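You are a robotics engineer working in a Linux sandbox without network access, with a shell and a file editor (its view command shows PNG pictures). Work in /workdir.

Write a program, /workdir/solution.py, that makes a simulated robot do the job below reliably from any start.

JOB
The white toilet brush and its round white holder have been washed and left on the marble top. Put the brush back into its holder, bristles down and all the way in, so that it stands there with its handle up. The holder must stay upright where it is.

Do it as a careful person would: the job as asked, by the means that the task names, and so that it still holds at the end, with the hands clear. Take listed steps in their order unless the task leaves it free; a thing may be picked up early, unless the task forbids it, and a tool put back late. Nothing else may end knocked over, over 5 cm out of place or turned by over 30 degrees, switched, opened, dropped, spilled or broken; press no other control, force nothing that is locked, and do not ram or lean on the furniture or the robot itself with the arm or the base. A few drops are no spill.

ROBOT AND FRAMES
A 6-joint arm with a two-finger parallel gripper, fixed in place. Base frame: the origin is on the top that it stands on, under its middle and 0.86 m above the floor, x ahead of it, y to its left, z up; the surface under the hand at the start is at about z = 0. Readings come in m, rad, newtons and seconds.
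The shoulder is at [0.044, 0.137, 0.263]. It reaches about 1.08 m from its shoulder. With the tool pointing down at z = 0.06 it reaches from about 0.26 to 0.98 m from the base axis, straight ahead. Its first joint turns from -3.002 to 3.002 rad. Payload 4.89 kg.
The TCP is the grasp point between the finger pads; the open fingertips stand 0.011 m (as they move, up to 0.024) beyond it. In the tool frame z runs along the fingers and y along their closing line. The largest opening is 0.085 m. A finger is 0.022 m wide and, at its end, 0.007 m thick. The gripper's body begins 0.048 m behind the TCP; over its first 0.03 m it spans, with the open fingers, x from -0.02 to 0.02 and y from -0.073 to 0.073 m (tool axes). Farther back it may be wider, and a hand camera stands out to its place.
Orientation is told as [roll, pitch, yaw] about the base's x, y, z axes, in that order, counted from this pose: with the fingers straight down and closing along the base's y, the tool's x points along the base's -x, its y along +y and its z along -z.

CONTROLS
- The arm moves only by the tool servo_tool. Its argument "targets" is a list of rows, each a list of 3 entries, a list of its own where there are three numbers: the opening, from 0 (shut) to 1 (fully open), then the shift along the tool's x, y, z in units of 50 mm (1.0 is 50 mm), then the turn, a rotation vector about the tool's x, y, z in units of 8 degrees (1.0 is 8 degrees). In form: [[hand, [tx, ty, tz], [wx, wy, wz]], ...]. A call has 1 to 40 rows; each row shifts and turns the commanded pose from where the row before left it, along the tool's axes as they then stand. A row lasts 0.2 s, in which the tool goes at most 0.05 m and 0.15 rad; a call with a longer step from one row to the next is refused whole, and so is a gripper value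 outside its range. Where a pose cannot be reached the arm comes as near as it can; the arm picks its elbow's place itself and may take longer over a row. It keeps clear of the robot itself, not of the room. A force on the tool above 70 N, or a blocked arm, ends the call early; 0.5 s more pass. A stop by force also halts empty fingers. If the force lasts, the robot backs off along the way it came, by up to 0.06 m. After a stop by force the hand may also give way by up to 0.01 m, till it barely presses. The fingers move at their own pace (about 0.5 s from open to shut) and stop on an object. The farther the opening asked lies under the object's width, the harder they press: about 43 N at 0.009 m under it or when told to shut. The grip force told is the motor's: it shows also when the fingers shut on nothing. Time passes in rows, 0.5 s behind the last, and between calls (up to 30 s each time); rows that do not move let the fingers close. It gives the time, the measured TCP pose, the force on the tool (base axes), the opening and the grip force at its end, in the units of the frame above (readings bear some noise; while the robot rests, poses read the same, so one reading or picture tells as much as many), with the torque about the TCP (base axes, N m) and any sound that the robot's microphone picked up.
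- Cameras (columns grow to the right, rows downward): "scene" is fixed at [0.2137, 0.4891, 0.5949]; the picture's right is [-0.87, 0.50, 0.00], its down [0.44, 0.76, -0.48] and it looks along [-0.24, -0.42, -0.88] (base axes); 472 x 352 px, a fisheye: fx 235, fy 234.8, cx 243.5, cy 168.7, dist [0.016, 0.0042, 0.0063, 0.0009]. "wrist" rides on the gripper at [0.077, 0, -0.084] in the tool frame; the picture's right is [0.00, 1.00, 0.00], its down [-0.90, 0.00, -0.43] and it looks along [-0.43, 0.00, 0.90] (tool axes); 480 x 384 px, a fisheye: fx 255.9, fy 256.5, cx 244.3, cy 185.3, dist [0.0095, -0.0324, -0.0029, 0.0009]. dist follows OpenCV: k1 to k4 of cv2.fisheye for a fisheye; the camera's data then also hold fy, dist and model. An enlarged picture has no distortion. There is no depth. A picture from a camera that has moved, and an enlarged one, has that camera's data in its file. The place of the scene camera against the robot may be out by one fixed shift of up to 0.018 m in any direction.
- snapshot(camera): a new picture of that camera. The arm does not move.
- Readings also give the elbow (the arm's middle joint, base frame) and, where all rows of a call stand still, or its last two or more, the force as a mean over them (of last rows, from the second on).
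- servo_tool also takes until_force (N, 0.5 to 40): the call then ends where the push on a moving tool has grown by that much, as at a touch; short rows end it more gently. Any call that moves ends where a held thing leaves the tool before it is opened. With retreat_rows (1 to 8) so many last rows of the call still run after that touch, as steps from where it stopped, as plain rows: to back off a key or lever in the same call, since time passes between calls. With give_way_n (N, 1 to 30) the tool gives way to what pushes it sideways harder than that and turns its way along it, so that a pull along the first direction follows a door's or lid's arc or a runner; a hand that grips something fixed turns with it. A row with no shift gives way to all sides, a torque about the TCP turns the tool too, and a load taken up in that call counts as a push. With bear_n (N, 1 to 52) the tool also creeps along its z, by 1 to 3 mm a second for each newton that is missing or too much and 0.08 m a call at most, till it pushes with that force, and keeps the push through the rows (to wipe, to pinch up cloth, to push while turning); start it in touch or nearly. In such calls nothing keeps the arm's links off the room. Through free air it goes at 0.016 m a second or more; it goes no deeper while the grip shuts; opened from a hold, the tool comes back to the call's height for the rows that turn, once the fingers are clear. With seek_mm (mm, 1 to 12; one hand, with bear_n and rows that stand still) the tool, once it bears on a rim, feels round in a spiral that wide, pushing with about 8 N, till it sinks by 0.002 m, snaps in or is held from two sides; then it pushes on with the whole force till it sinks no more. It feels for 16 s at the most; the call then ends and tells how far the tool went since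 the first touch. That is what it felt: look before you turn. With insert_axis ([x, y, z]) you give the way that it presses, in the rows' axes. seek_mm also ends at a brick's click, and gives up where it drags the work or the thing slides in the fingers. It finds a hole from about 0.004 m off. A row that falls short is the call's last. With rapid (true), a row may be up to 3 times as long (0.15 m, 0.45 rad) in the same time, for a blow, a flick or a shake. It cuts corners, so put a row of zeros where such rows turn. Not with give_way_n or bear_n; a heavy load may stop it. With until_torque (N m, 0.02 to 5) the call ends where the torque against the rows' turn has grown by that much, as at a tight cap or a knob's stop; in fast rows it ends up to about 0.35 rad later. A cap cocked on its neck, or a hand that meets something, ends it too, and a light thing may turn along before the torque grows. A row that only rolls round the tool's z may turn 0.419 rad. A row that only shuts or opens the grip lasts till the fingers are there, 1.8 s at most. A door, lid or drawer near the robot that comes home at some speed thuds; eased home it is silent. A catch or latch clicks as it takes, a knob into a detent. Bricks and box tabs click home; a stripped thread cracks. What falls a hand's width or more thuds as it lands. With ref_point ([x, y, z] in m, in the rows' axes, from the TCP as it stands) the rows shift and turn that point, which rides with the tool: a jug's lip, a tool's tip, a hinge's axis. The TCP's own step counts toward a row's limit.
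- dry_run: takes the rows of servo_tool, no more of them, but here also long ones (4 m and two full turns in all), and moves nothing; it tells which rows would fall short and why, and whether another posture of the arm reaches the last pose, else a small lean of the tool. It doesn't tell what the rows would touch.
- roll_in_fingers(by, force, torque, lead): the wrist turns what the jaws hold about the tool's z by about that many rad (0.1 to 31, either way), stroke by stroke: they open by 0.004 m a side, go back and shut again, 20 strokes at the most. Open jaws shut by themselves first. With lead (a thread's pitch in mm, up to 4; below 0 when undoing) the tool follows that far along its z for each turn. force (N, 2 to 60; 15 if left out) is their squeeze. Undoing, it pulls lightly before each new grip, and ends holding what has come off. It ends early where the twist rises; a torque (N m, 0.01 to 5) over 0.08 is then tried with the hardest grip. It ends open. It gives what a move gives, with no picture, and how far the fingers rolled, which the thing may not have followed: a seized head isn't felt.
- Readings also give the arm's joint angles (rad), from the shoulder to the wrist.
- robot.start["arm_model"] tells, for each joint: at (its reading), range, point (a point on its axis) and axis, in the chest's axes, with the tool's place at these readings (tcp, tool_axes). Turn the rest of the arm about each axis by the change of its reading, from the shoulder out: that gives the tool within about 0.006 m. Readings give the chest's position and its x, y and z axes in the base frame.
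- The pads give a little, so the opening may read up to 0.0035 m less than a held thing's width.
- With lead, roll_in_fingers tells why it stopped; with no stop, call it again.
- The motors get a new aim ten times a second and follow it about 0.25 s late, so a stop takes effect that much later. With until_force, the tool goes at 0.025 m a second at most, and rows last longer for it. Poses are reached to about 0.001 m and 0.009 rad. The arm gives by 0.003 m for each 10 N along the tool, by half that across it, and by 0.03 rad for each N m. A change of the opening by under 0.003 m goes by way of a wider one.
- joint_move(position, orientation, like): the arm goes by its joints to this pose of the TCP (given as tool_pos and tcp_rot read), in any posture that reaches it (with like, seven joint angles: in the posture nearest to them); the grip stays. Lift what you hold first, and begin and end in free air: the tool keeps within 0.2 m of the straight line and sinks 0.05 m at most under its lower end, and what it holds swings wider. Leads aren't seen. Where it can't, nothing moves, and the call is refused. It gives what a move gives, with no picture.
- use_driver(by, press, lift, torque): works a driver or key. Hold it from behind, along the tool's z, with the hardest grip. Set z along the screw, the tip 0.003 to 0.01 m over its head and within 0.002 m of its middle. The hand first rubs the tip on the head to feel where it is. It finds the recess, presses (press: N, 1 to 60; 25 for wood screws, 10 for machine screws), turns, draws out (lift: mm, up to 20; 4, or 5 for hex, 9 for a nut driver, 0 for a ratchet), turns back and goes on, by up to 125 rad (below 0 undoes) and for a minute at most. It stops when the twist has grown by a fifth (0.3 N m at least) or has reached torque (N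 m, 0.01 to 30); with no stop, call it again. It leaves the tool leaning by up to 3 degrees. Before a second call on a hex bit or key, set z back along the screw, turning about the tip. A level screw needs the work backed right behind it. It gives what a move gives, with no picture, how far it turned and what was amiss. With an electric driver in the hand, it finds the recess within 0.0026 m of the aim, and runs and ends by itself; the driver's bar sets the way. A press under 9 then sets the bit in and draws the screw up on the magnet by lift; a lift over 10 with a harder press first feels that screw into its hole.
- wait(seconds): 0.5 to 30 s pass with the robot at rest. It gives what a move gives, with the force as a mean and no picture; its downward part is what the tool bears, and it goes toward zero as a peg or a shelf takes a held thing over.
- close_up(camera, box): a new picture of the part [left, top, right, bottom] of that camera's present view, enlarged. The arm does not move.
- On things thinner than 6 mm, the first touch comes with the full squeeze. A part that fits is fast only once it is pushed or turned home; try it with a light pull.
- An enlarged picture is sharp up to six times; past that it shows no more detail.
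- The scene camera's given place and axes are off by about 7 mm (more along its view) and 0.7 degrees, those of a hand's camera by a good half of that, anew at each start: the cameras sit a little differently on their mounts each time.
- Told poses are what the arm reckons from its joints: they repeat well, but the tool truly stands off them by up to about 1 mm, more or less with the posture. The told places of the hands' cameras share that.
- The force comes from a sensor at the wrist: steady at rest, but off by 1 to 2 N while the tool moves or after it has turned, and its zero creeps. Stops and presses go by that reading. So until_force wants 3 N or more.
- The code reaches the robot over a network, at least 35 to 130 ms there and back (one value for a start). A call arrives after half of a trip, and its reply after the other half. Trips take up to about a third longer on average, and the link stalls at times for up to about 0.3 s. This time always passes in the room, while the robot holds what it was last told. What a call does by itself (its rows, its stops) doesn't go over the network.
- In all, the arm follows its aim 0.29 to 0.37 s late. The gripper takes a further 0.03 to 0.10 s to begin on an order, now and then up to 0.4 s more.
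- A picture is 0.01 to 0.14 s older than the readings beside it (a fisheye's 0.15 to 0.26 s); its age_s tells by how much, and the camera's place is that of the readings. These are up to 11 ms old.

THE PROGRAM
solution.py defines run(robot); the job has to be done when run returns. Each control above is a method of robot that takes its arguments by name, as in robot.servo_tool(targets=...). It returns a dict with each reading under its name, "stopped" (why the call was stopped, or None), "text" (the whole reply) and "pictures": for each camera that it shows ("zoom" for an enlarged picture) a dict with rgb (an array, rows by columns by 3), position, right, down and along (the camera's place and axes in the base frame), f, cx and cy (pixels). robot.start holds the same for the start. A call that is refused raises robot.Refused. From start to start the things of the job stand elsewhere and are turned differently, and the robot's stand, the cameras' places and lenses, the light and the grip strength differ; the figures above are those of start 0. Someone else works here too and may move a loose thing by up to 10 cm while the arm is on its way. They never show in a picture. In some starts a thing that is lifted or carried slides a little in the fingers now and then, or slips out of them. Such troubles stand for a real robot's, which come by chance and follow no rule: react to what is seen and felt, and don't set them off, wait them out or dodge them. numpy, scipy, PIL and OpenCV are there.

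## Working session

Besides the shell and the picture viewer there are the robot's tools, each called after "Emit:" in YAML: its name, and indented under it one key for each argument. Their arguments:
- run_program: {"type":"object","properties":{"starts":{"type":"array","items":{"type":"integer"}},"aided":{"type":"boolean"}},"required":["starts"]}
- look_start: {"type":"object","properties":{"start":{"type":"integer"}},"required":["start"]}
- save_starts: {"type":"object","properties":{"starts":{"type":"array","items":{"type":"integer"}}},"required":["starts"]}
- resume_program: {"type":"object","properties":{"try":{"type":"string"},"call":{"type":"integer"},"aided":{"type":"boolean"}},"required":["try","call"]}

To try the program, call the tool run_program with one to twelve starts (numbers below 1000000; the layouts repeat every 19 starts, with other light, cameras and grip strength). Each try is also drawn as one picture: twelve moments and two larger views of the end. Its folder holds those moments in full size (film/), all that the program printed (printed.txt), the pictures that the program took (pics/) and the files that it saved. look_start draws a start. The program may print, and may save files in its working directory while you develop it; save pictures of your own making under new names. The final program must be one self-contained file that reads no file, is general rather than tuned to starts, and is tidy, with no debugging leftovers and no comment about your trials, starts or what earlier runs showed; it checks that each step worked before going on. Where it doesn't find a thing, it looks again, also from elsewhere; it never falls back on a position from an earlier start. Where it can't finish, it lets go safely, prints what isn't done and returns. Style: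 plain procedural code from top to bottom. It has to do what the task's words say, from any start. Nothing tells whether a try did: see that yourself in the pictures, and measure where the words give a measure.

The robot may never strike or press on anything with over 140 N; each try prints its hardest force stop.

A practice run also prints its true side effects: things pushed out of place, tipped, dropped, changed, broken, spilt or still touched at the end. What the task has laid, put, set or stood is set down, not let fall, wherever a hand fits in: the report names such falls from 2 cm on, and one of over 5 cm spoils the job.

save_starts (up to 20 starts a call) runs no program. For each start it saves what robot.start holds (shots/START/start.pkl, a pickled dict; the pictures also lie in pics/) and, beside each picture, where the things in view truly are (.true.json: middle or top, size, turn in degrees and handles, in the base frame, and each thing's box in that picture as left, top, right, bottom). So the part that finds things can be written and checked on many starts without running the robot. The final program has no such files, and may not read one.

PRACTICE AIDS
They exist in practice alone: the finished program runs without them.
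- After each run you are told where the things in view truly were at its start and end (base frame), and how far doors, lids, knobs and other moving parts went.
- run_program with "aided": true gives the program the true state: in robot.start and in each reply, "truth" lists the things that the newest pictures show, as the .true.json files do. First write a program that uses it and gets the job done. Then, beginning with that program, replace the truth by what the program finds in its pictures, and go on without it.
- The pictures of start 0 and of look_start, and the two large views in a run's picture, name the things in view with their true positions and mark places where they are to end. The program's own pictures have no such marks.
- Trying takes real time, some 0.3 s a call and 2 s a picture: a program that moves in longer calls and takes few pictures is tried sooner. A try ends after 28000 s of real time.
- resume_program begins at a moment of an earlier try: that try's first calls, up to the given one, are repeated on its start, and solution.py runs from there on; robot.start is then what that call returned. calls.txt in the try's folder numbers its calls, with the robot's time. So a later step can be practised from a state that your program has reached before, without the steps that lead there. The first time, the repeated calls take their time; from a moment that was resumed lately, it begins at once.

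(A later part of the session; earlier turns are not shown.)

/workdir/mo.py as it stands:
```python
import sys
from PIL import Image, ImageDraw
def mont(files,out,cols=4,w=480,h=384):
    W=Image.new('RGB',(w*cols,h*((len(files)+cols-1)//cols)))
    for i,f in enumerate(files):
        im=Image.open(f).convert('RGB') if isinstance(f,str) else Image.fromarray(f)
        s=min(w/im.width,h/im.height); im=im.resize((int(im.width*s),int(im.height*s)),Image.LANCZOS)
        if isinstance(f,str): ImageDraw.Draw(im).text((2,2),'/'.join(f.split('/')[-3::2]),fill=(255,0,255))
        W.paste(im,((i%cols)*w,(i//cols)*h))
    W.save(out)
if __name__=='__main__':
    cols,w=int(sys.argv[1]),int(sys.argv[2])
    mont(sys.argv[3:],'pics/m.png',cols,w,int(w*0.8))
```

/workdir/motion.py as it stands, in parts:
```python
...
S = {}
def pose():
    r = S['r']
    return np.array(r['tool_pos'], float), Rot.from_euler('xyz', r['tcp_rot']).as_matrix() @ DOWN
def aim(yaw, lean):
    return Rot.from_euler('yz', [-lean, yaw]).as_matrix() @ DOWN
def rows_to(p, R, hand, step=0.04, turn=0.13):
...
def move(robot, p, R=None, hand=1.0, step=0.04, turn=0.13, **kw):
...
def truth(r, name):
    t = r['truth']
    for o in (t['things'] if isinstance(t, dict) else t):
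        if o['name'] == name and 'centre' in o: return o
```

View /workdir/pics/m.png

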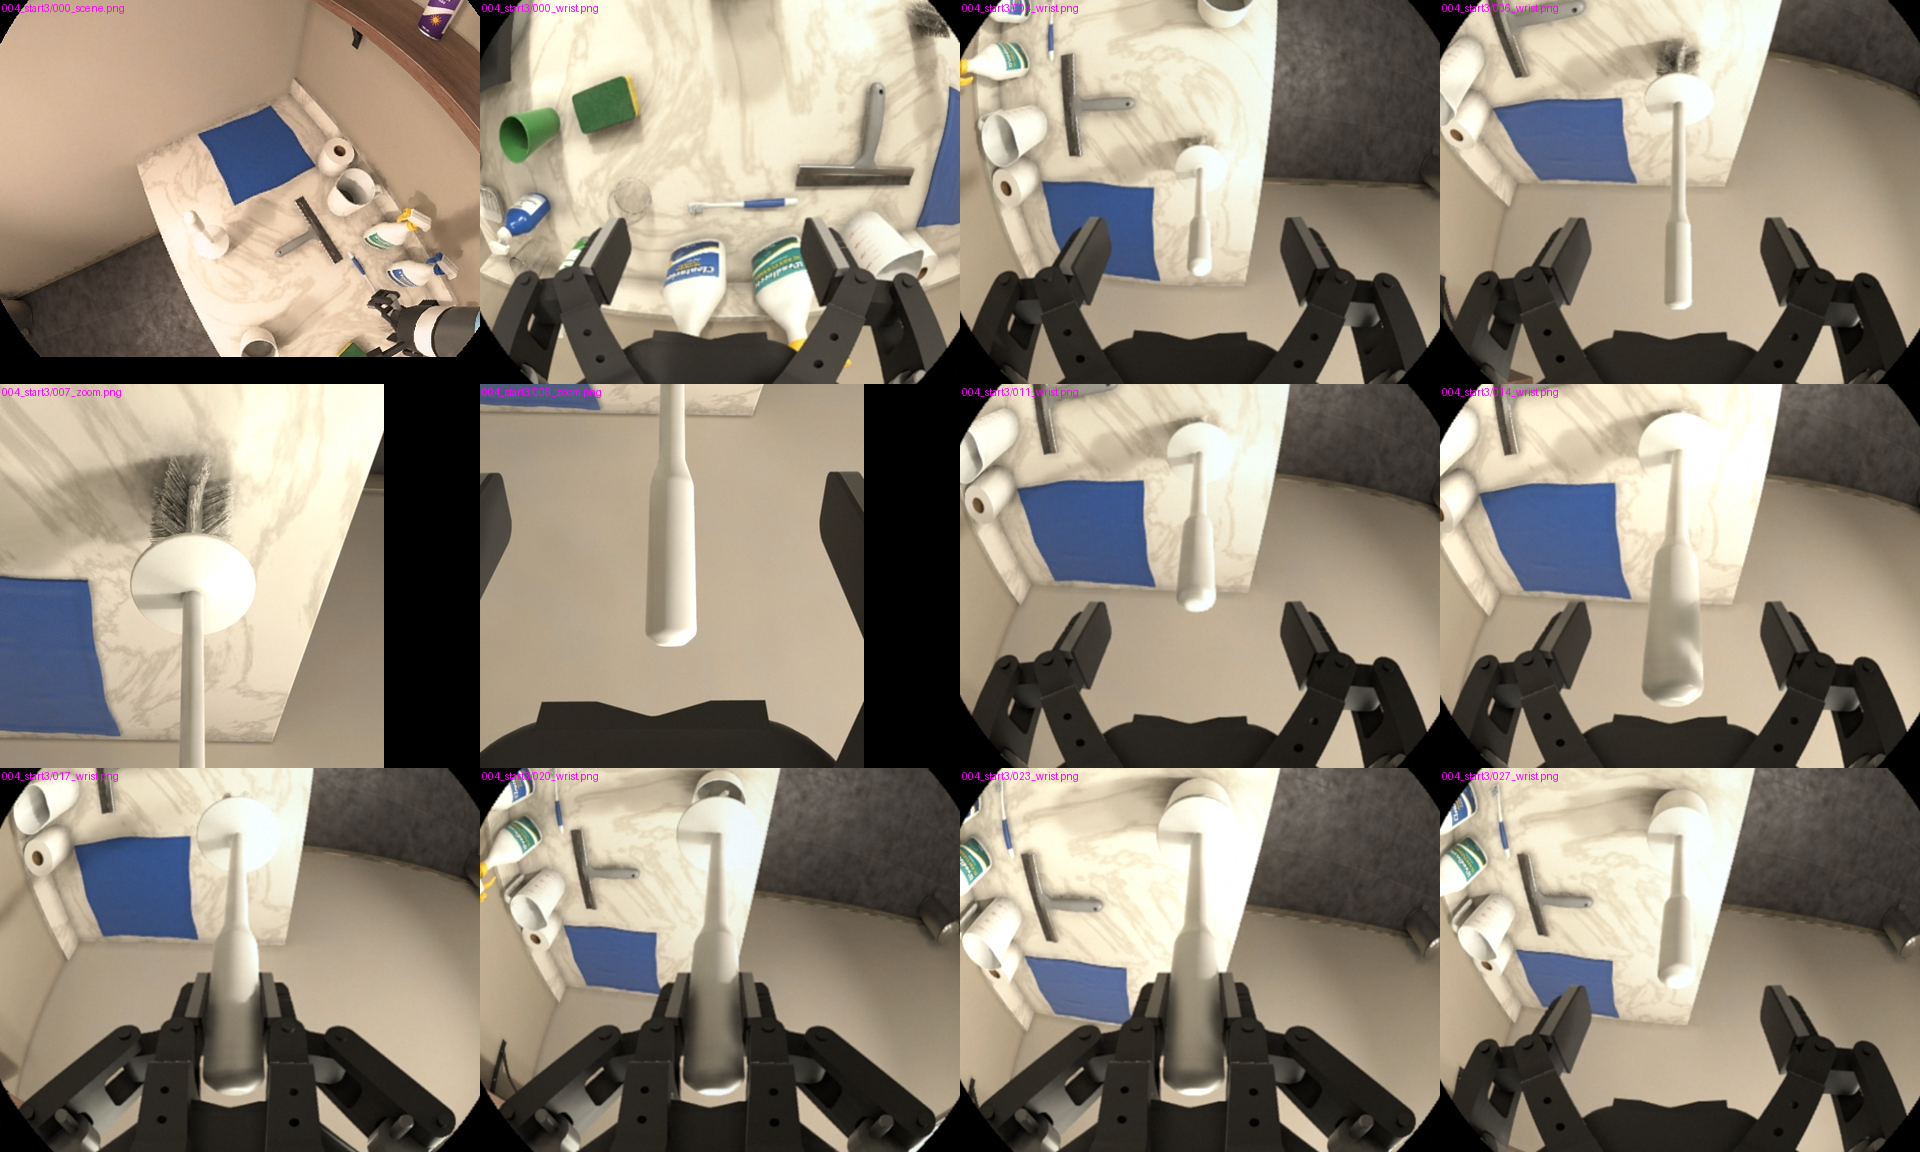

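```bash
cd /workdir; sed -i "s/^    print('move'.*/    if r['stopped'] or np.linalg.norm(q-p)>0.003: print('move', p.round(3), 'err', (q - p).round(4), str(r['stopped'])[:70], r['clock'], r['ft_force'], r['grip_width'])/" motion.py; cat motion.py > solution.py; cat >> solution.py <<'E'
LOG = []
T = {}
def snap(robot, tag):
    r = robot.snapshot(camera='wrist')
    for n in ('toilet brush', 'toilet brush holder'):
        o = truth(r, n)
        if o:
            if n in T and np.linalg.norm(np.array(o['centre']) - T[n]['centre']) > 0.003 and (n != 'toilet brush' or S['r']['grip_width'] > 0.05): print('MOVED', n, tag, S['r']['clock'], T[n]['centre'], o['centre'])
            T[n] = o
    LOG.append(dict(tag=tag, pic=r['pictures']['wrist'], truth=dict(T), pose=pose(), grip=S['r']['grip_width']))
    pickle.dump(LOG, open('log.pkl', 'wb'))
    if S['r']['grip_width'] < 0.05: print(tag, (np.array(T['toilet brush']['centre']) - pose()[0]).round(3), T['toilet brush']['tilt'], S['r']['grip_width'], S['r']['grip_force'])
def spot(n):
    c = np.array(T[n]['centre']) * [1, 1, 0]
    az = np.arctan2(c[1], c[0] - 0.06)
    return c, az, np.array([np.cos(az), np.sin(az), 0])
def run(robot):
    S['r'] = robot.start
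    B, H = 'toilet brush', 'toilet brush holder'
    Z = np.array([0, 0, 1.0])
    for n in (B, H): T[n] = truth(robot.start, n)
    for c in ('scene', 'wrist'): LOG.append(dict(tag='start_' + c, pic=robot.start['pictures'][c], truth=dict(T), pose=pose(), grip=0.085))
    p, R = pose()
    move(robot, [p[0], p[1], 0.47]); snap(robot, 'rise')
    az = np.arctan2(p[1], p[0] - 0.06); u = np.array([np.cos(az), np.sin(az), 0])
    move(robot, 0.38 * u + [0.06, 0, 0.5], aim(az, 0.15)); snap(robot, 'survey')
    h, az, u = spot(H)
    move(robot, h + 0.47 * Z, aim(az, 0)); snap(robot, 'holder')
    b, az, u = spot(B)
    lean = np.clip((np.hypot(b[0] - 0.06, b[1]) - 0.62) * 1.7, 0, 0.65)
    move(robot, b - 0.14 * u + 0.45 * Z, aim(az, 0.15)); snap(robot, 'brush')
    b, az, u = spot(B)
    lean = np.clip((np.hypot(b[0] - 0.06, b[1]) - 0.62) * 1.7, 0, 0.65)
    R = aim(az, lean)
    g = b + 0.345 * Z
    move(robot, g - 0.08 * R[:, 2], R); snap(robot, 'pre')
    b, az, u = spot(B); g = b + 0.345 * Z
    move(robot, g - 0.08 * R[:, 2], R)
    move(robot, g, R); snap(robot, 'at')
    move(robot, g, R, hand=0); snap(robot, 'grip')
    r = move(robot, g + 0.165 * Z, R, hand=0, step=0.03); snap(robot, 'lift')
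    if r['grip_width'] > 0.01:
        h, az, u = spot(H); R = aim(az, lean)
        side = np.cross(Z, u)
        r = move(robot, h + 0.51 * Z + 0.12 * u, R, hand=0, step=0.03); snap(robot, 'near')
    if r['grip_width'] > 0.01:
        h, az, u = spot(H)
        r = move(robot, h + 0.51 * Z, R, hand=0, step=0.03); snap(robot, 'hover')
    if r['grip_width'] > 0.01:
        h, az, u = spot(H)
        r = move(robot, h + 0.51 * Z, R, hand=0)
        r = move(robot, h + 0.43 * Z, R, hand=0, until_force=4); snap(robot, 'half')
        r = move(robot, h + 0.335 * Z, R, hand=0, until_force=4); snap(robot, 'down')
    else:
        print(r['text']); robot.wait(seconds=2)
    move(robot, pose()[0], R, hand=1)
    move(robot, pose()[0] - 0.08 * R[:, 2], R, hand=1); snap(robot, 'off')
    b, az, u = spot(B)
    move(robot, b - 0.08 * u + 0.47 * Z, aim(az, 0.0)); snap(robot, 'end')
E
```

```text
(no output)
```

Emit:
run_program:
  starts: [0,1,2,4,5,6,7,8,9,10]
  aided: true

```text
start 0: the program ran to its end; ended at 31 s after 31 calls; force stops 0; side effects: none; picture: runs/005_start0/film.png
truly, at the start (base frame, m): toilet brush middle [0.485, 0.393, 0.19], turned -149.0 degrees; glass spray trigger middle [0.756, 0.079, 0.225], turned to -0.0 degrees (shut 0.0, open 20.0); bathroom spray trigger middle [0.659, -0.03, 0.225], turned to -0.0 degrees (shut 0.0, open 20.0); glass spray middle [0.75, 0.043, 0.135], turned -100.0 degrees; toothbrush middle [0.626, 0.067, 0.008], turned -132.0 degrees; bathroom spray middle [0.643, -0.064, 0.135], turned -115.0 degrees; squeegee middle [0.686, 0.304, 0.012], turned -135.0 degrees; bud vase middle [0.481, -0.056, 0.075], turned -135.0 degrees; sponge middle [0.354, 0.042, 0.016]; toilet brush holder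 middle [0.238, 0.224, 0.068], turned 81.0 degrees; measuring jug middle [0.856, 0.177, 0.073], turned -75.0 degrees; lid middle [0.495, -0.226, 0.202], turned -135.0 degrees
truly, at the end (base frame, m): toilet brush middle [0.238, 0.224, 0.198], turned -137.0 degrees; toilet brush holder middle [0.238, 0.224, 0.068], turned 80.0 degrees
truly, parts that move: glass spray trigger turns from 0 (shut) to 20 (open) degrees: -0 at the start, -0 to -0 on the way, -0 at the end; bathroom spray trigger turns from 0 (shut) to 20 (open) degrees: -0 at the start, -0 to -0 on the way, -0 at the end
grip [-0.     0.    -0.156] 0 0.0238 43.0
lift [ 0.    -0.002 -0.156] 1 0.0238 43.0
near [-0.001 -0.001 -0.162] 0 0.0238 42.6
hover [ 0.    -0.    -0.163] 0 0.0238 43.1
half [-0.    -0.    -0.163] 0 0.0238 42.9
move [0.238 0.224 0.335] err [0.0001 0.0004 0.037 ] stopped in row 3: the force on the tool changed by as much as was aske 26.4 [0.6, 0.3, 0.6] 0.0238
down [-0.    -0.001 -0.168] 1 0.0238 43.0
MOVED toilet brush off 29.4 [0.238, 0.223, 0.204] [0.238, 0.224, 0.198]

start 1: the program ran to its end; ended at 22 s after 23 calls; force stops 0; side effects: none; picture: runs/005_start1/film.png
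truly, at the start (base frame, m): toilet brush middle [0.053, 0.59, 0.19], turned -176.0 degrees; toilet brush top [0.022, 0.433, 0.006], turned 167.0 degrees; bathroom spray trigger middle [0.488, 0.444, 0.225], turned to -0.0 degrees (shut 0.0, open 20.0); glass spray trigger middle [0.479, 0.59, 0.225], turned to -0.0 degrees (shut 0.0, open 20.0); toilet brush holder middle [0.022, 0.433, 0.068], turned 167.0 degrees; toothbrush middle [0.395, 0.49, 0.008], turned -87.0 degrees; sponge middle [0.22, 0.28, 0.016]; glass spray middle [0.5, 0.56, 0.135], turned -55.0 degrees; bathroom spray middle [0.5, 0.41, 0.135], turned -70.0 degrees; bud vase middle [0.38, 0.3, 0.075], turned -90.0 degrees; squeegee middle [0.27, 0.7, 0.012], turned -90.0 degrees
truly, at the end (base frame, m): toilet brush middle [0.055, 0.591, 0.19], turned -173.0 degrees; toilet brush top [0.022, 0.433, 0.006], turned 167.0 degrees; toilet brush holder middle [0.022, 0.433, 0.068], turned 167.0 degrees
truly, parts that move: bathroom spray trigger turns from 0 (shut) to 20 (open) degrees: -0 at the start, -0 to -0 on the way, -0 at the end; glass spray trigger turns from 0 (shut) to 20 (open) degrees: -0 at the start, -0 to -0 on the way, -0 at the end
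move [0.166 0.365 0.5  ] err [ 0.0114  0.0394 -0.0096] None 4.0 [0.6, 2.4, 1.2] 0.0853
grip [ 0.     0.    -0.156] 0 0.024 31.9
move [0.053 0.59  0.51 ] err [ 0.0008  0.0001 -0.0029] stopped in row 6: the held thing left the tool; the commanded pose is  15.5 [0.3, 4.2, 2.8] 0.0
lift [ 0.001  0.001 -0.317] 0 0.0 25.6
clock: 15.5
tool_pos: [0.0538, 0.5901, 0.5071]
tcp_rot: [-0.007, -0.003, 1.579]
ft_force: [0.3, 4.2, 2.8]
moment: [-0.63, 0.17, 0.02]
grip_width: 0.0
grip_force: 25.6
joint angles: [1.354, 0.209, 0.0, 1.182, 1.396, 1.576, -0.225]
elbow: [0.0719, 0.0878, 0.679]
joints allow a turn about the tool's z of: [3.142, -2.793]
chest position: [-0.0, -0.0001, 0.263]
chest axes: [[1.0, 0.0, 0.0], [0.0, 1.0, 0.0], [0.0, 0.0, 1.0]]
stopped in row 6: the held thing left the tool; the commanded pose is now the measured one

start 2: the program ran to its end; ended at 32 s after 31 calls; force stops 0; side effects: none; picture: runs/005_start2/film.png
truly, at the start (base frame, m): toilet brush middle [0.028, 0.73, 0.19], turned -125.0 degrees; toilet brush top [0.154, 0.589, 0.006], turned 160.0 degrees; toilet brush holder middle [0.154, 0.589, 0.068], turned 160.0 degrees; sponge middle [0.22, 0.38, 0.016]; plastic cup middle [0.24, 0.25, 0.05], turned -90.0 degrees; bud vase middle [0.38, 0.4, 0.075], turned -90.0 degrees
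truly, at the end (base frame, m): toilet brush middle [0.154, 0.589, 0.198], turned -136.0 degrees; body butter jar middle [0.47, 0.47, 0.625], turned -90.0 degrees; lid middle [0.47, 0.47, 0.648], turned -90.0 degrees; body lotion pump bottle middle [0.49, 0.6, 0.689], turned -90.0 degrees; bathroom spray trigger middle [0.488, 0.544, 0.225], turned to -0.0 degrees (shut 0.0, open 20.0); toilet brush holder middle [0.154, 0.589, 0.068], turned 160.0 degrees; soap box middle [0.48, 0.75, 0.617], turned -85.0 degrees
truly, parts that move: bathroom spray trigger turns from 0 (shut) to 20 (open) degrees: -0 at the start, -0 to -0 on the way, -0 at the end; glass spray trigger turns from 0 (shut) to 20 (open) degrees: -0 at the start, -0 to -0 on the way, -0 at the end
move [0.031 0.379 0.5  ] err [-0.0021  0.0282 -0.0075] None 4.7 [-5.8, 1.1, 0.3] 0.0851
grip [-0.    -0.001 -0.155] 0 0.0239 35.7
lift [-0.001  0.    -0.155] 0 0.0239 36.1
near [-0.001 -0.    -0.154] 0 0.0239 35.8
hover [-0.    -0.001 -0.155] 0 0.0239 35.8
half [-0.002 -0.001 -0.155] 0 0.0239 35.7
move [0.154 0.589 0.335] err [0.0002 0.0002 0.024 ] stopped in row 3: the force on the tool changed by as much as was aske 28.1 [0.5, 0.1, 0.6] 0.0239
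down [ 0.001  0.001 -0.155] 0 0.0239 35.8
MOVED toilet brush off 31.1 [0.155, 0.59, 0.204] [0.154, 0.589, 0.198]

start 4: the program ran to its end; ended at 23 s after 23 calls; force stops 0; side effects: none; picture: runs/005_start4/film.png
truly, at the start (base frame, m): toilet brush middle [0.021, 0.696, 0.19], turned 159.0 degrees; toilet brush top [0.144, 0.518, 0.006], turned -44.0 degrees; toilet brush holder middle [0.144, 0.518, 0.068], turned -44.0 degrees; bathroom spray trigger middle [0.488, 0.544, 0.225], turned to -0.0 degrees (shut 0.0, open 20.0); glass spray trigger middle [0.479, 0.69, 0.225], turned to -0.0 degrees (shut 0.0, open 20.0); toothbrush middle [0.395, 0.59, 0.008], turned -87.0 degrees; sponge middle [0.22, 0.38, 0.016]; glass spray middle [0.5, 0.66, 0.135], turned -55.0 degrees; squeegee middle [0.27, 0.8, 0.012], turned -90.0 degrees; bathroom spray middle [0.5, 0.51, 0.135], turned -70.0 degrees; bud vase middle [0.38, 0.4, 0.075], turned -90.0 degrees; measuring jug middle [0.48, 0.83, 0.073], turned -30.0 degrees; plastic cup middle [0.24, 0.25, 0.05], turned -90.0 degrees; lid middle [0.51, 0.29, 0.202], turned -90.0 degrees
truly, at the end (base frame, m): toilet brush middle [0.025, 0.698, 0.19], turned 156.0 degrees; toilet brush top [0.144, 0.518, 0.006], turned -44.0 degrees; toilet brush holder middle [0.144, 0.518, 0.068], turned -44.0 degrees
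truly, parts that move: bathroom spray trigger turns from 0 (shut) to 20 (open) degrees: -0 at the start, -0 to -0 on the way, -0 at the end; glass spray trigger turns from 0 (shut) to 20 (open) degrees: -0 at the start, -0 to -0 on the way, -0 at the end
move [0.149 0.369 0.5  ] err [ 0.0111  0.0437 -0.0055] None 4.4 [1.3, 0.3, -3.7] 0.0853
grip [ 0.    -0.    -0.155] 0 0.0235 39.8
move [0.021 0.696 0.51 ] err [ 0.0012 -0.0003 -0.0087] stopped in row 6: the held thing left the tool; the commanded pose is  15.4 [1.7, 0.5, -5.0] 0.0
lift [ 0.003  0.002 -0.311] 0 0.0 31.6
clock: 15.4
tool_pos: [0.0222, 0.6957, 0.5013]
tcp_rot: [-0.003, -0.133, 1.625]
ft_force: [1.7, 0.5, -5.0]
moment: [-0.17, 0.24, 0.18]
grip_width: 0.0
grip_force: 31.6
joint angles: [1.422, 0.403, 0.0, 0.977, 1.511, 1.546, -0.199]
elbow: [0.078, 0.1661, 0.6541]
joints allow a turn about the tool's z of: [3.142, -2.793]
chest position: [0.0, 0.0002, 0.2631]
chest axes: [[1.0, 0.0, 0.0], [0.0, 1.0, 0.0], [0.0, 0.0, 1.0]]
stopped in row 6: the held thing left the tool; the commanded pose is now the measured one

start 5: the program ran to its end; ended at 33 s after 31 calls; force stops 0; side effects: none; picture: runs/005_start5/film.png
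truly, at the start (base frame, m): toilet brush middle [0.062, 0.783, 0.19], turned 112.0 degrees; toilet brush top [0.019, 0.537, 0.006], turned 150.0 degrees; toilet brush holder middle [0.019, 0.537, 0.068], turned 150.0 degrees
truly, at the end (base frame, m): toilet brush middle [0.019, 0.537, 0.198], turned 121.0 degrees; toilet brush holder middle [0.019, 0.537, 0.068], turned 150.0 degrees
grip [-0.     0.    -0.155] 0 0.0239 38.9
lift [ 0.001  0.001 -0.158] 0 0.0235 39.5
near [-0.001  0.    -0.158] 0 0.0235 39.3
hover [-0.     0.001 -0.159] 0 0.0235 38.9
half [-0.001  0.001 -0.161] 0 0.0235 39.0
move [0.019 0.537 0.335] err [ 0.0001 -0.0002  0.0298] stopped in row 3: the force on the tool changed by as much as was aske 28.8 [0.5, -1.4, 0.5] 0.0235
down [-0.     0.001 -0.161] 0 0.0235 38.5
MOVED toilet brush off 31.5 [0.019, 0.538, 0.204] [0.019, 0.537, 0.198]

start 6: the program ran to its end; ended at 28 s after 31 calls; force stops 0; side effects: none; picture: runs/005_start6/film.png
truly, at the start (base frame, m): toilet brush middle [0.046, 0.771, 0.19], turned -108.0 degrees; toilet brush holder middle [0.055, 0.37, 0.068], turned 74.0 degrees
truly, at the end (base frame, m): toilet brush middle [0.032, 0.773, 0.037], turned 39.0 degrees
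move [0.055 0.37  0.47 ] err [-0.0751 -0.01    0.0161] None 6.7 [-2.5, -2.4, -0.2] 0.0851
grip [ 0.     0.    -0.156] 0 0.0239 33.0
lift [ 0.001  0.    -0.156] 0 0.0239 32.8
near [ 0.001  0.002 -0.156] 0 0.0239 32.5
move [0.055 0.37  0.51 ] err [-0.0027  0.0787 -0.0008] None 20.6 [-1.0, -1.1, -1.3] 0.0239
hover [ 0.001  0.001 -0.156] 0 0.0239 32.6
move [0.055 0.37  0.51 ] err [-0.0027  0.0789 -0.0008] None 21.6 [-0.8, -1.3, -1.4] 0.0239
move [0.055 0.37  0.43 ] err [-0.0027  0.0789  0.0792] None 22.5 [-0.1, 0.1, -1.3] 0.0239
half [ 0.001  0.001 -0.156] 0 0.0239 32.6
move [0.055 0.37  0.335] err [-0.0027  0.0789  0.1742] None 23.5 [0.0, -0.2, -1.4] 0.0239
down [ 0.001  0.001 -0.156] 0 0.0239 32.8
move [0.053 0.428 0.587] err [-0.0001  0.0192 -0.0725] None 26.1 [-0.6, -0.6, 0.0] 0.0851
MOVED toilet brush off 26.1 [0.053, 0.45, 0.353] [0.032, 0.773, 0.037]

start 7: the program ran to its end; ended at 21 s after 23 calls; force stops 0; side effects: none; picture: runs/005_start7/film.png
truly, at the start (base frame, m): toilet brush middle [0.523, 0.453, 0.19], turned 153.0 degrees; toilet brush top [0.361, 0.388, 0.006], turned -25.0 degrees; toilet brush holder middle [0.361, 0.388, 0.068], turned -25.0 degrees; squeegee middle [0.721, 0.339, 0.012], turned -135.0 degrees; sponge middle [0.389, 0.078, 0.016]
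truly, at the end (base frame, m): toilet brush middle [0.524, 0.454, 0.19], turned 153.0 degrees; toilet brush top [0.361, 0.388, 0.006], turned -25.0 degrees; toilet brush holder middle [0.361, 0.388, 0.068], turned -25.0 degrees
truly, parts that move: glass spray trigger turns from 0 (shut) to 20 (open) degrees: -0 at the start, -0 to -0 on the way, -0 at the end
grip [ 0.    -0.    -0.155] 0 0.0239 30.9
move [0.523 0.453 0.51 ] err [-0.0004  0.0003 -0.01  ] stopped in row 6: the held thing left the tool; the commanded pose is  14.1 [1.0, 0.7, 0.8] 0.0
lift [ 0.001  0.001 -0.31 ] 0 0.0 25.0
clock: 14.1
tool_pos: [0.5226, 0.4533, 0.5]
tcp_rot: [-0.003, -0.052, 0.773]
ft_force: [1.0, 0.7, 0.8]
moment: [-0.1, 0.12, -0.05]
grip_width: 0.0
grip_force: 25.0
joint angles: [0.564, 0.323, 0.0, 1.066, 1.442, 1.564, -0.209]
elbow: [0.171, 0.078, 0.666]
joints allow a turn about the tool's z of: [3.142, -2.793]
chest position: [-0.0002, -0.0001, 0.2631]
chest axes: [[1.0, 0.0, 0.0], [0.0, 1.0, 0.0], [0.0, 0.0, 1.0]]
stopped in row 6: the held thing left the tool; the commanded pose is now the measured one

start 8: the program ran to its end; ended at 32 s after 31 calls; force stops 0; side effects: none; picture: runs/005_start8/film.png
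truly, at the start (base frame, m): toilet brush middle [0.07, 0.689, 0.19], turned 154.0 degrees; toilet brush top [0.134, 0.497, 0.006], turned 83.0 degrees; soap dispenser pump middle [0.4, 0.13, 0.158], slid to -0.0 (shut 0.0, open 0.013); lid middle [0.51, 0.24, 0.202], turned -90.0 degrees; plastic cup middle [0.24, 0.2, 0.05], turned -90.0 degrees; bathroom spray trigger middle [0.488, 0.494, 0.225], turned to -0.0 degrees (shut 0.0, open 20.0); soap dispenser middle [0.4, 0.12, 0.069], turned -90.0 degrees; mouthwash bottle middle [0.51, 0.24, 0.107], turned -90.0 degrees; bud vase middle [0.38, 0.35, 0.075], turned -90.0 degrees; sponge middle [0.22, 0.33, 0.016]; bathroom spray middle [0.5, 0.46, 0.135], turned -70.0 degrees; toilet brush holder middle [0.134, 0.497, 0.068], turned 83.0 degrees; tooth glass middle [0.525, 0.07, 0.046], turned -90.0 degrees
truly, at the end (base frame, m): toilet brush middle [0.134, 0.497, 0.198], turned 147.0 degrees; toilet brush holder middle [0.134, 0.497, 0.068], turned 83.0 degrees; bathroom spray trigger middle [0.488, 0.494, 0.225], turned to -0.0 degrees (shut 0.0, open 20.0)
truly, parts that move: soap dispenser pump slides from 0 (shut) to 13 (open) mm: -0 at the start, -0 to -0 on the way, -0 at the end; bathroom spray trigger turns from 0 (shut) to 20 (open) degrees: -0 at the start, -0 to -0 on the way, -0 at the end; glass spray trigger turns from 0 (shut) to 20 (open) degrees: -0 at the start, -0 to -0 on the way, -0 at the end
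grip [-0.     0.    -0.155] 0 0.0236 27.2
lift [ 0.     0.001 -0.154] 1 0.0236 27.8
near [-0.     0.001 -0.155] 0 0.0236 28.0
hover [ 0.001  0.001 -0.155] 1 0.0236 28.0
half [ 0.001  0.001 -0.155] 1 0.0236 28.0
move [0.134 0.497 0.335] err [0.     0.0004 0.0237] stopped in row 3: the force on the tool changed by as much as was aske 27.8 [0.1, 0.1, 0.4] 0.0236
down [-0.001 -0.    -0.155] 0 0.0236 27.4
MOVED toilet brush off 30.9 [0.133, 0.497, 0.204] [0.134, 0.497, 0.198]

start 9: the program ran to its end; ended at 32 s after 31 calls; force stops 0; side effects: none; picture: runs/005_start9/film.png
truly, at the start (base frame, m): toilet brush middle [0.754, 0.022, 0.19], turned 105.0 degrees; toilet brush top [0.385, 0.026, 0.006], turned 67.0 degrees; toilet brush holder middle [0.385, 0.026, 0.068], turned 67.0 degrees
truly, at the end (base frame, m): toilet brush middle [0.385, 0.026, 0.198], turned 107.0 degrees; toilet brush top [0.385, 0.026, 0.006], turned 66.0 degrees; toilet brush holder middle [0.385, 0.026, 0.068], turned 66.0 degrees
grip [ 0.    -0.001 -0.156] 0 0.024 30.7
lift [-0.    -0.001 -0.155] 0 0.0237 30.4
near [-0.002 -0.001 -0.155] 1 0.0237 30.6
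hover [-0.001 -0.001 -0.156] 0 0.0237 30.6
half [-0.    -0.    -0.156] 0 0.0237 30.9
move [0.385 0.026 0.335] err [0.0007 0.0011 0.0244] stopped in row 3: the force on the tool changed by as much as was aske 27.3 [1.0, 0.4, -0.3] 0.0237
down [-0.003 -0.001 -0.155] 1 0.0237 30.8
MOVED toilet brush off 30.2 [0.383, 0.026, 0.204] [0.385, 0.026, 0.198]

start 10: the program ran to its end; ended at 33 s after 31 calls; force stops 0; side effects: none; picture: runs/005_start10/film.png
truly, at the start (base frame, m): toilet brush middle [0.502, 0.512, 0.19], turned -119.0 degrees; toilet brush top [0.349, 0.4, 0.006], turned 129.0 degrees; toilet brush holder middle [0.349, 0.4, 0.068], turned 129.0 degrees
truly, at the end (base frame, m): toilet brush middle [0.349, 0.401, 0.198], turned -110.0 degrees; toilet brush holder middle [0.349, 0.4, 0.068], turned 129.0 degrees
move [0.107 0.377 0.5  ] err [ 0.0056  0.0447 -0.0059] None 4.3 [-2.1, 1.2, -0.9] 0.0851
grip [-0.     0.    -0.156] 0 0.0234 39.7
lift [-0.     0.    -0.155] 0 0.0234 40.3
near [-0.    -0.001 -0.156] 1 0.0234 39.9
hover [ 0.001 -0.    -0.155] 0 0.0234 39.8
half [-0.    -0.001 -0.155] 0 0.0234 40.3
move [0.349 0.4   0.335] err [0.0006 0.0004 0.0246] stopped in row 3: the force on the tool changed by as much as was aske 28.8 [-0.5, 0.3, 1.0] 0.0234
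down [ 0.    -0.001 -0.156] 1 0.0234 39.9
MOVED toilet brush off 31.8 [0.35, 0.399, 0.204] [0.349, 0.401, 0.198]
```

View /workdir/runs/010_start6/film.png

```text
The path /workdir/runs/010_start6/film.png does not exist. Please provide a valid path.
```

```bash
cd /workdir; ls runs; cut -c1-200 runs/005_start6/calls.txt | sed -n '17,24p'
```

```text
002_start1
003_start3
004_start3
005_start0
005_start1
005_start10
005_start2
005_start4
005_start5
005_start6
005_start7
005_start8
005_start9
17 16.7 s snapshot
18 19.4 s servo_tool
19 19.5 s snapshot
20 20.6 s servo_tool
21 20.7 s snapshot
22 21.6 s servo_tool
23 22.5 s servo_tool
24 22.6 s snapshot
```

View /workdir/runs/005_start6/film.png

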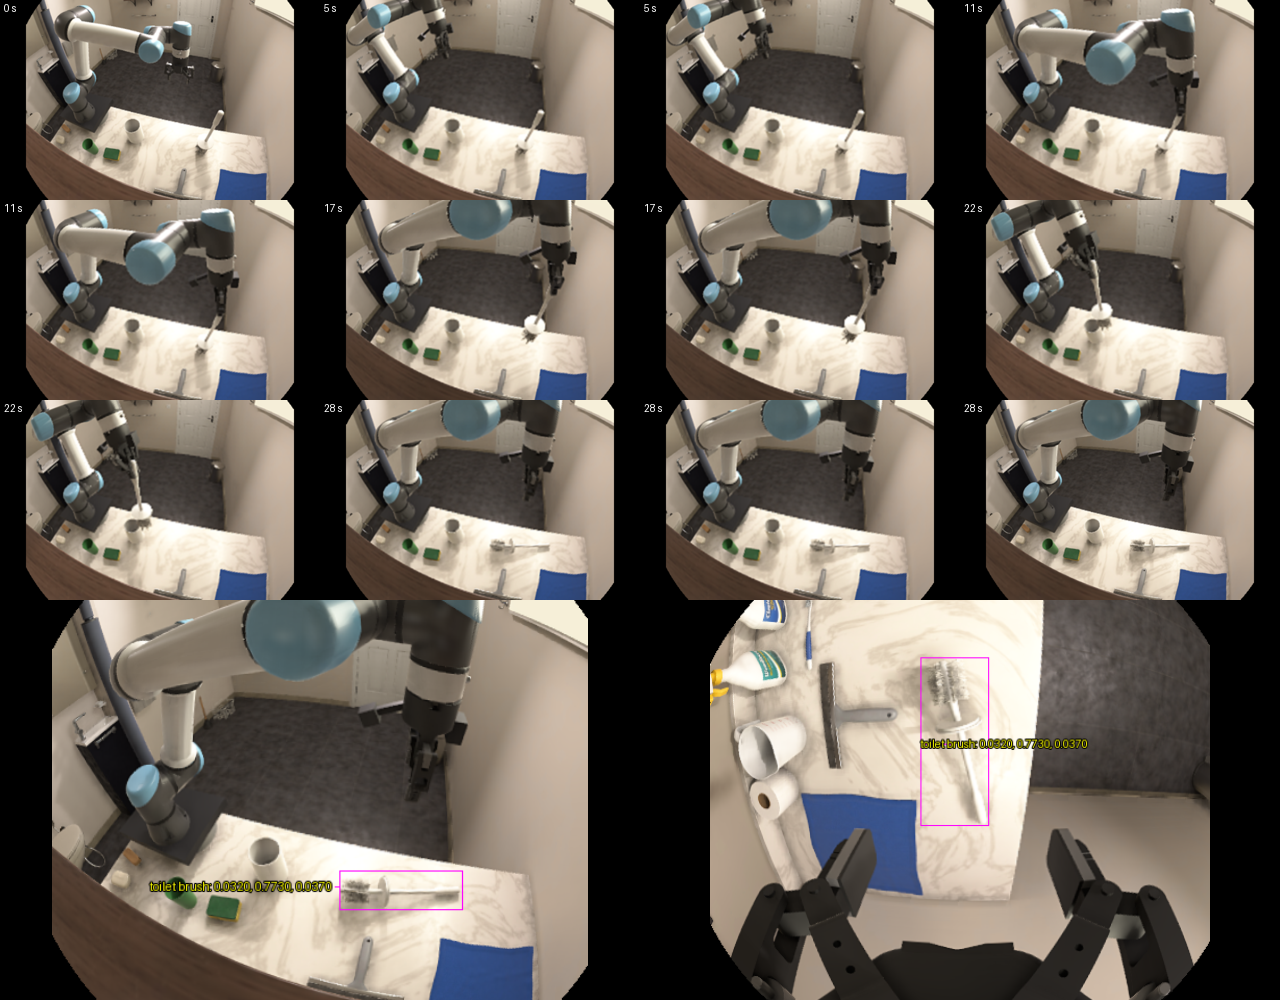

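```bash
cd /workdir; cp solution.py collect1.py; cat motion.py > solution.py; cat >> solution.py <<'E'
def run(robot):
    S['r'] = robot.start
    p, R = pose()
    move(robot, [p[0], p[1], 0.47])
    out=[]
    for az in (1.57,):
        u = np.array([np.cos(az), np.sin(az), 0])
        move(robot, 0.55 * u + [0.06, 0, 0.5], aim(az, 0.0))
        for lean in (-0.3, 0, 0.15, 0.3, 0.5):
          for dyaw in (0, 0.8, -0.8):
            for z in (0.36, 0.52):
                rows = rows_to(0.33 * u + [0.06, 0, z], aim(az+dyaw, lean), 1)
                r = robot.dry_run(targets=rows)
                out.append(f"{lean} {dyaw} {z} {r['text']}")
    print(list(r))
    open('out.txt','w').write('\n'.join(out))
E
```

```text
(no output)
```

Emit:
run_program:
  starts: [6]
  aided: true

```text
start 6: the program ran to its end; ended at 7 s after 32 calls; force stops 0; side effects: none; picture: runs/006_start6/film.png
truly, at the start (base frame, m): toilet brush middle [0.046, 0.771, 0.19], turned -108.0 degrees; toilet brush holder middle [0.055, 0.37, 0.068], turned 74.0 degrees
truly, at the end (base frame, m): toilet brush middle [0.046, 0.771, 0.19], turned -108.0 degrees; toilet brush top [0.055, 0.37, 0.006], turned 74.0 degrees
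['stopped', 'text', 'would fall short', 'truth', 'pictures']
```

```bash
cd /workdir; cut -c1-230 runs/006_start6/out.txt | head -70
```

```text
-0.3 0 0.36 every row is in reach
-0.3 0 0.52 every row is in reach
-0.3 0.8 0.36 every row is in reach
-0.3 0.8 0.52 every row is in reach
-0.3 -0.8 0.36 would fall short: row 7 (row 7: the arm would meet the robot's body; short by 0.014 m and 0.052 rad; no clear posture reaches the last pose from here; it does with the tool turned by [-0.175, -0.175, 0.07] rad about
-0.3 -0.8 0.52 every row is in reach
0 0 0.36 would fall short: row 6, 7 (row 6: the arm would meet the robot's body; short by 0.037 m and 0.0 rad; no clear posture reaches the last pose from here; it does with the tool turned by [-0.192, -0.192, 0.0] rad about the b
0 0 0.52 would fall short: row 5, 6 (row 5: the arm would meet the robot's body; short by 0.017 m and 0.0 rad; another posture of the arm reaches the last pose)
0 0.8 0.36 would fall short: row 6, 7 (row 6: the arm would meet the robot's body; short by 0.037 m and 0.122 rad; no clear posture reaches the last pose from here; it does with the tool turned by [-0.175, -0.192, 0.0] rad about t
0 0.8 0.52 would fall short: row 6, 7 (row 6: the arm would meet the robot's body; short by 0.023 m and 0.087 rad; another posture of the arm reaches the last pose)
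0 -0.8 0.36 would fall short: row 6, 7 (row 6: the arm would meet the robot's body; short by 0.036 m and 0.105 rad; no clear posture reaches the last pose from here; it does with the tool turned by [-0.192, -0.175, 0.0] rad about 
0 -0.8 0.52 would fall short: row 6, 7 (row 6: the arm would meet the robot's body; short by 0.022 m and 0.087 rad; no clear posture reaches the last pose from here; it does with the tool turned by [-0.192, -0.175, 0.0] rad about 
0.15 0 0.36 would fall short: row 5, 6, 7 (row 5: the arm would meet the robot's body; short by 0.026 m and 0.017 rad; another posture of the arm reaches the last pose)
0.15 0 0.52 would fall short: row 4, 5, 6 (row 4: the arm would meet the robot's body; short by 0.006 m and 0.0 rad; another posture of the arm reaches the last pose)
0.15 0.8 0.36 would fall short: row 5, 6, 7 (row 5: the arm would meet the robot's body; short by 0.023 m and 0.07 rad; another posture of the arm reaches the last pose)
0.15 0.8 0.52 would fall short: row 5, 6, 7 (row 5: the arm would meet the robot's body; short by 0.013 m and 0.052 rad; another posture of the arm reaches the last pose)
0.15 -0.8 0.36 would fall short: row 5, 6, 7 (row 5: the arm would meet the robot's body; short by 0.017 m and 0.052 rad; no clear posture reaches the last pose from here; it does with the tool turned by [-0.192, -0.175, -0.035] r
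0.15 -0.8 0.52 would fall short: row 5, 6, 7 (row 5: the arm would meet the robot's body; short by 0.008 m and 0.035 rad; another posture of the arm reaches the last pose)
0.3 0 0.36 would fall short: row 4, 5, 6, 7 (row 4: the arm would meet the robot's body; short by 0.008 m and 0.017 rad; another posture of the arm reaches the last pose)
0.3 0 0.52 would fall short: row 4, 5, 6 (row 4: the arm would meet the robot's body; short by 0.025 m and 0.035 rad; another posture of the arm reaches the last pose)
0.3 0.8 0.36 would fall short: row 4, 5, 6, 7 (row 4: the arm would meet the robot's body; short by 0.005 m and 0.017 rad; another posture of the arm reaches the last pose)
0.3 0.8 0.52 would fall short: row 5, 6, 7 (row 5: the arm would meet the robot's body; short by 0.032 m and 0.122 rad; another posture of the arm reaches the last pose)
0.3 -0.8 0.36 would fall short: row 5, 6, 7 (row 5: the arm would meet the robot's body; short by 0.031 m and 0.105 rad; no clear posture reaches the last pose from here; it does with the tool turned by [-0.175, -0.175, -0.07] rad
0.3 -0.8 0.52 would fall short: row 5, 6, 7 (row 5: the arm would meet the robot's body; short by 0.022 m and 0.087 rad; another posture of the arm reaches the last pose)
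0.5 0 0.36 would fall short: row 4, 5, 6, 7 (row 4: the arm would meet the robot's body; short by 0.026 m and 0.052 rad; another posture of the arm reaches the last pose)
0.5 0 0.52 would fall short: row 3, 4, 5, 6 (row 3: the arm would meet the robot's body; short by 0.005 m and 0.017 rad; another posture of the arm reaches the last pose)
0.5 0.8 0.36 would fall short: row 4, 5, 6, 7, 8 (row 4: the arm would meet the robot's body; short by 0.005 m and 0.017 rad; another posture of the arm reaches the last pose)
0.5 0.8 0.52 would fall short: row 5, 6, 7, 8 (row 5: the arm would meet the robot's body; short by 0.028 m and 0.122 rad; another posture of the arm reaches the last pose)
0.5 -0.8 0.36 would fall short: row 5, 6, 7, 8 (row 5: the arm would meet the robot's body; short by 0.02 m and 0.07 rad; another posture of the arm reaches the last pose)
0.5 -0.8 0.52 would fall short: row 5, 6, 7, 8 (row 5: the arm would meet the robot's body; short by 0.016 m and 0.07 rad; another posture of the arm reaches the last pose)
```

```bash
cd /workdir; cat > show.py <<'E'
import sys,pickle,glob
from mo import mont
cols,w=int(sys.argv[1]),int(sys.argv[2]); tags=sys.argv[3].split(',')
ims=[]
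for d in sys.argv[4:]:
    for e in pickle.load(open(d+'/log.pkl','rb')):
        if e['tag'] in tags or tags==['all']: ims.append(e['pic']['rgb'])
mont(ims,'pics/m.png',cols,w,int(w*0.8))
E
python show.py 5 384 rise,holder,brush,pre,near runs/005_start{0,2,6,9,10}
```

```text
(no output)
```

View /workdir/pics/m.png

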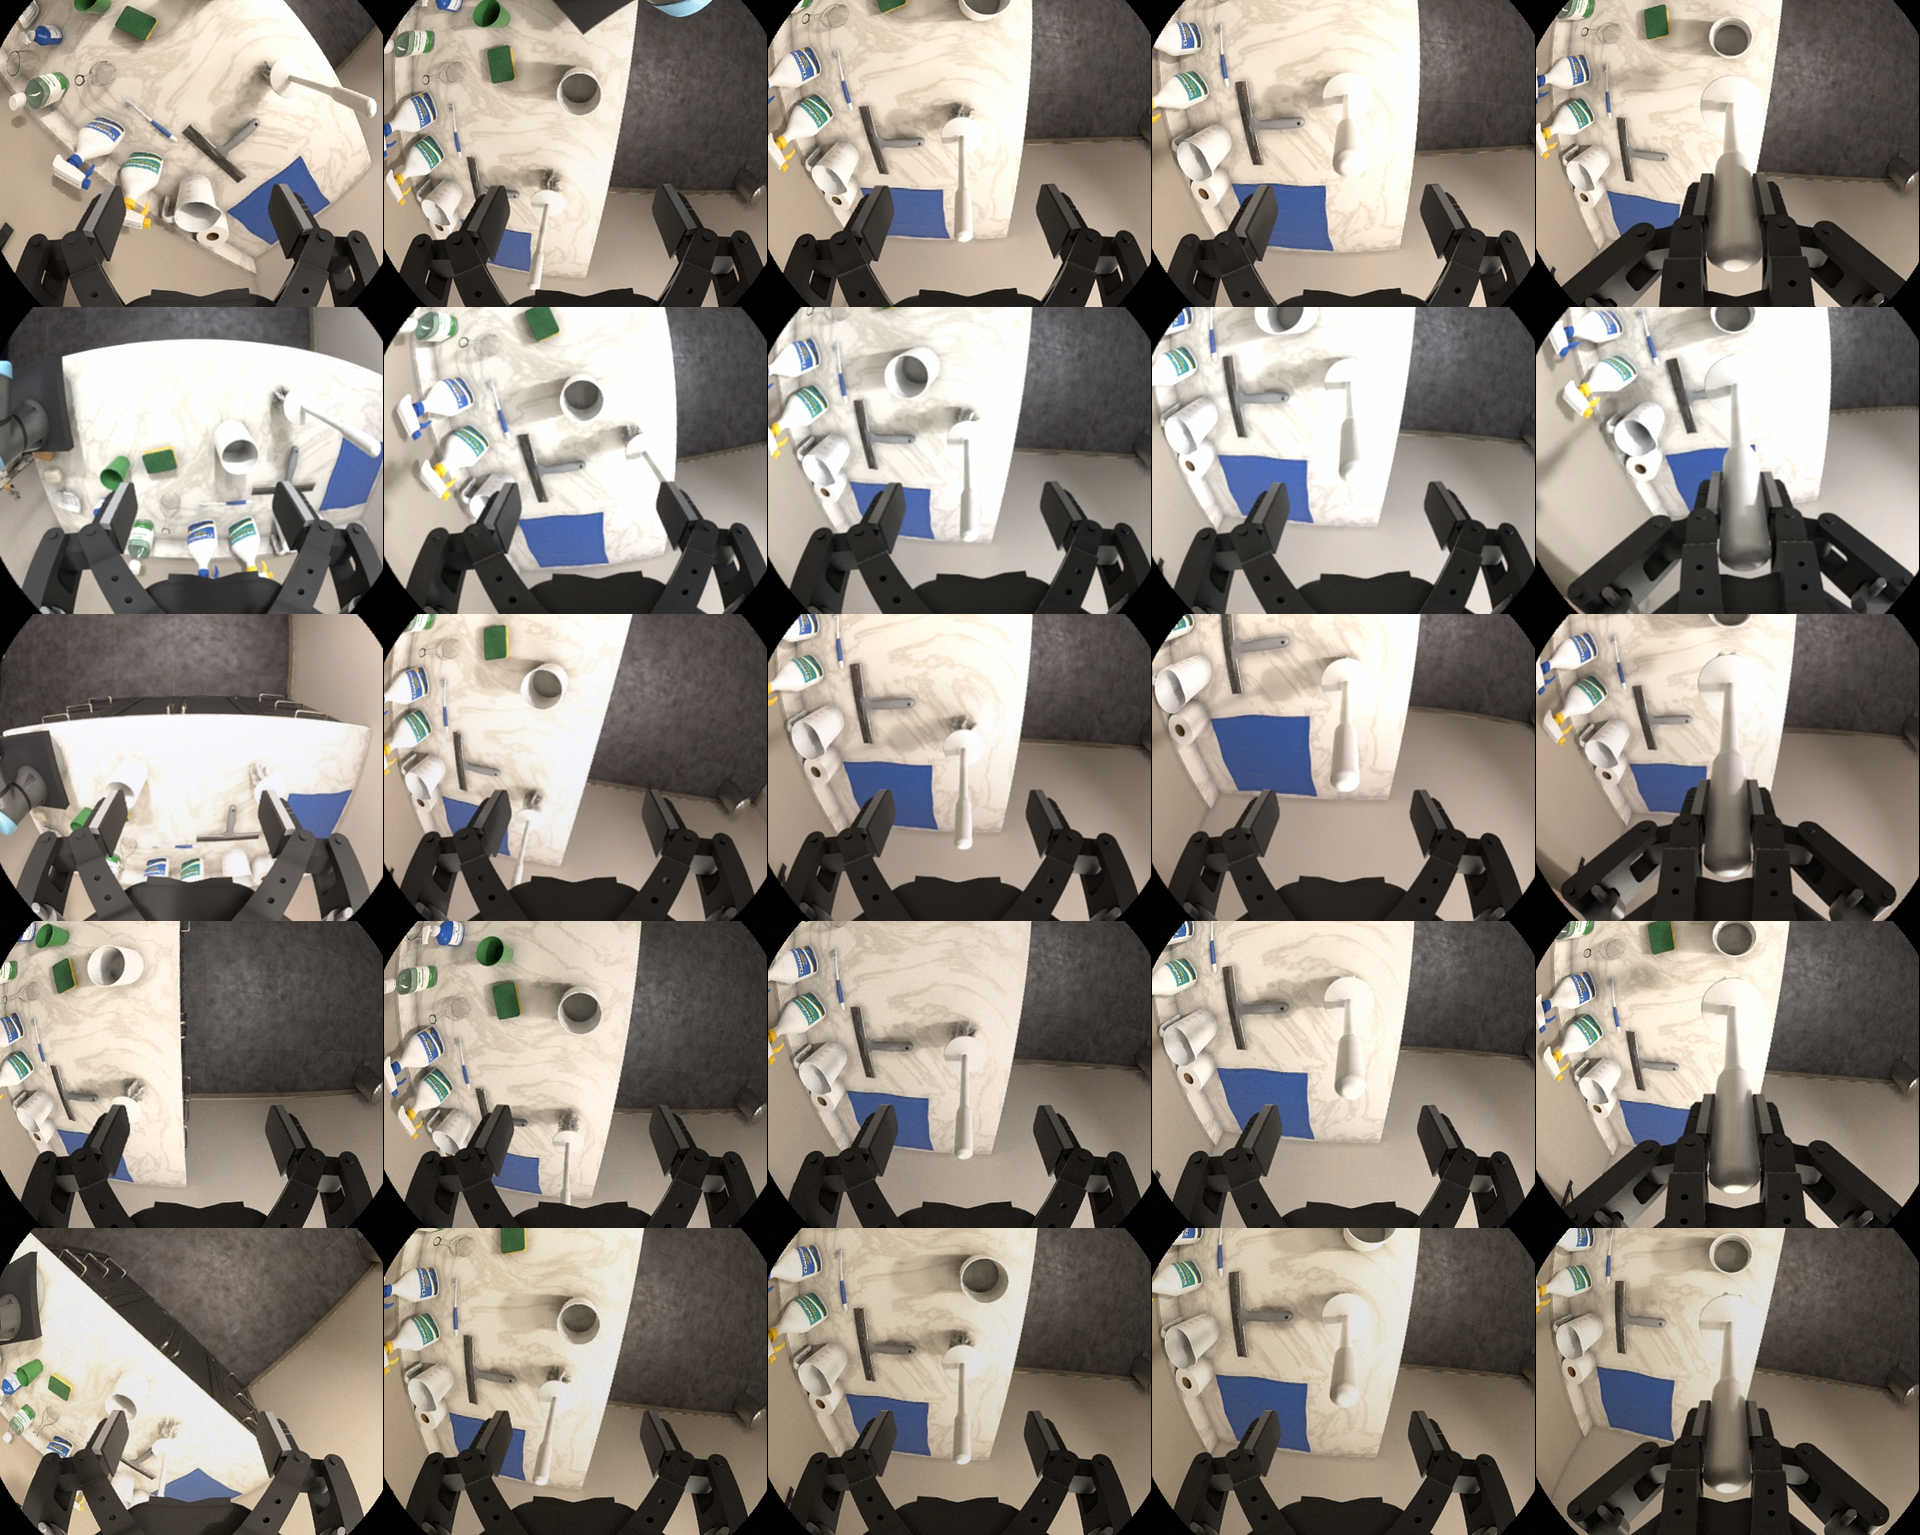

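```bash
cd /workdir; cat motion.py > solution.py; cat >> solution.py <<'E'
def run(robot):
    S['r'] = robot.start
    B, H = 'toilet brush', 'toilet brush holder'
    Z = np.array([0, 0, 1.0])
    out = open('out.txt', 'w')
    def tr():
        r = robot.snapshot(camera='wrist')
        return np.array(truth(r, B)['centre']), truth(r, B)['tilt'], np.array(truth(r, H)['centre']) if truth(r, H) else None
    b = np.array(truth(robot.start, B)['centre']); h = np.array(truth(robot.start, H)['centre'])
    p, R = pose()
    move(robot, [p[0], p[1], 0.47])
    az = np.arctan2(b[1], b[0] - 0.06)
    R = aim(az, 0.4)
    for off in (0.0, 0.003, 0.006, 0.009, 0.013):
        g = b + 0.155 * Z
        move(robot, g - 0.12 * R[:, 2], R); move(robot, g, R); move(robot, g, R, hand=0)
        r = move(robot, g + 0.165 * Z, R, hand=0, step=0.015)
        R = aim(az - 1.57, 0.4)
        t = h * [1, 1, 0] + [0, off, 0]
        move(robot, t + 0.51 * Z, R, hand=0); move(robot, t + 0.51 * Z, R, hand=0)
        r = move(robot, t + 0.375 * Z, R, hand=0, until_force=4)
        print('offset', off, r['tool_pos'], r['stopped'], tr(), file=out)
        if not r['stopped']:
            f0 = np.array(robot.wait(seconds=1)['ft_force'])
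            for z in np.arange(0.366, 0.345, -0.002):
                move(robot, t + z * Z, R, hand=0)
                r = robot.wait(seconds=0.5); f = np.array(r['ft_force']) - f0
                print(round(z, 3), r['tool_pos'], f.round(1), r['moment'], tr(), file=out)
                if f[2] > 10: break
        move(robot, pose()[0], R, hand=1)
        move(robot, pose()[0] - 0.08 * R[:, 2], R, hand=1)
        b, tilt, h = tr()
        print('end', b, tilt, h, file=out); out.flush()
E
```

```text
(no output)
```

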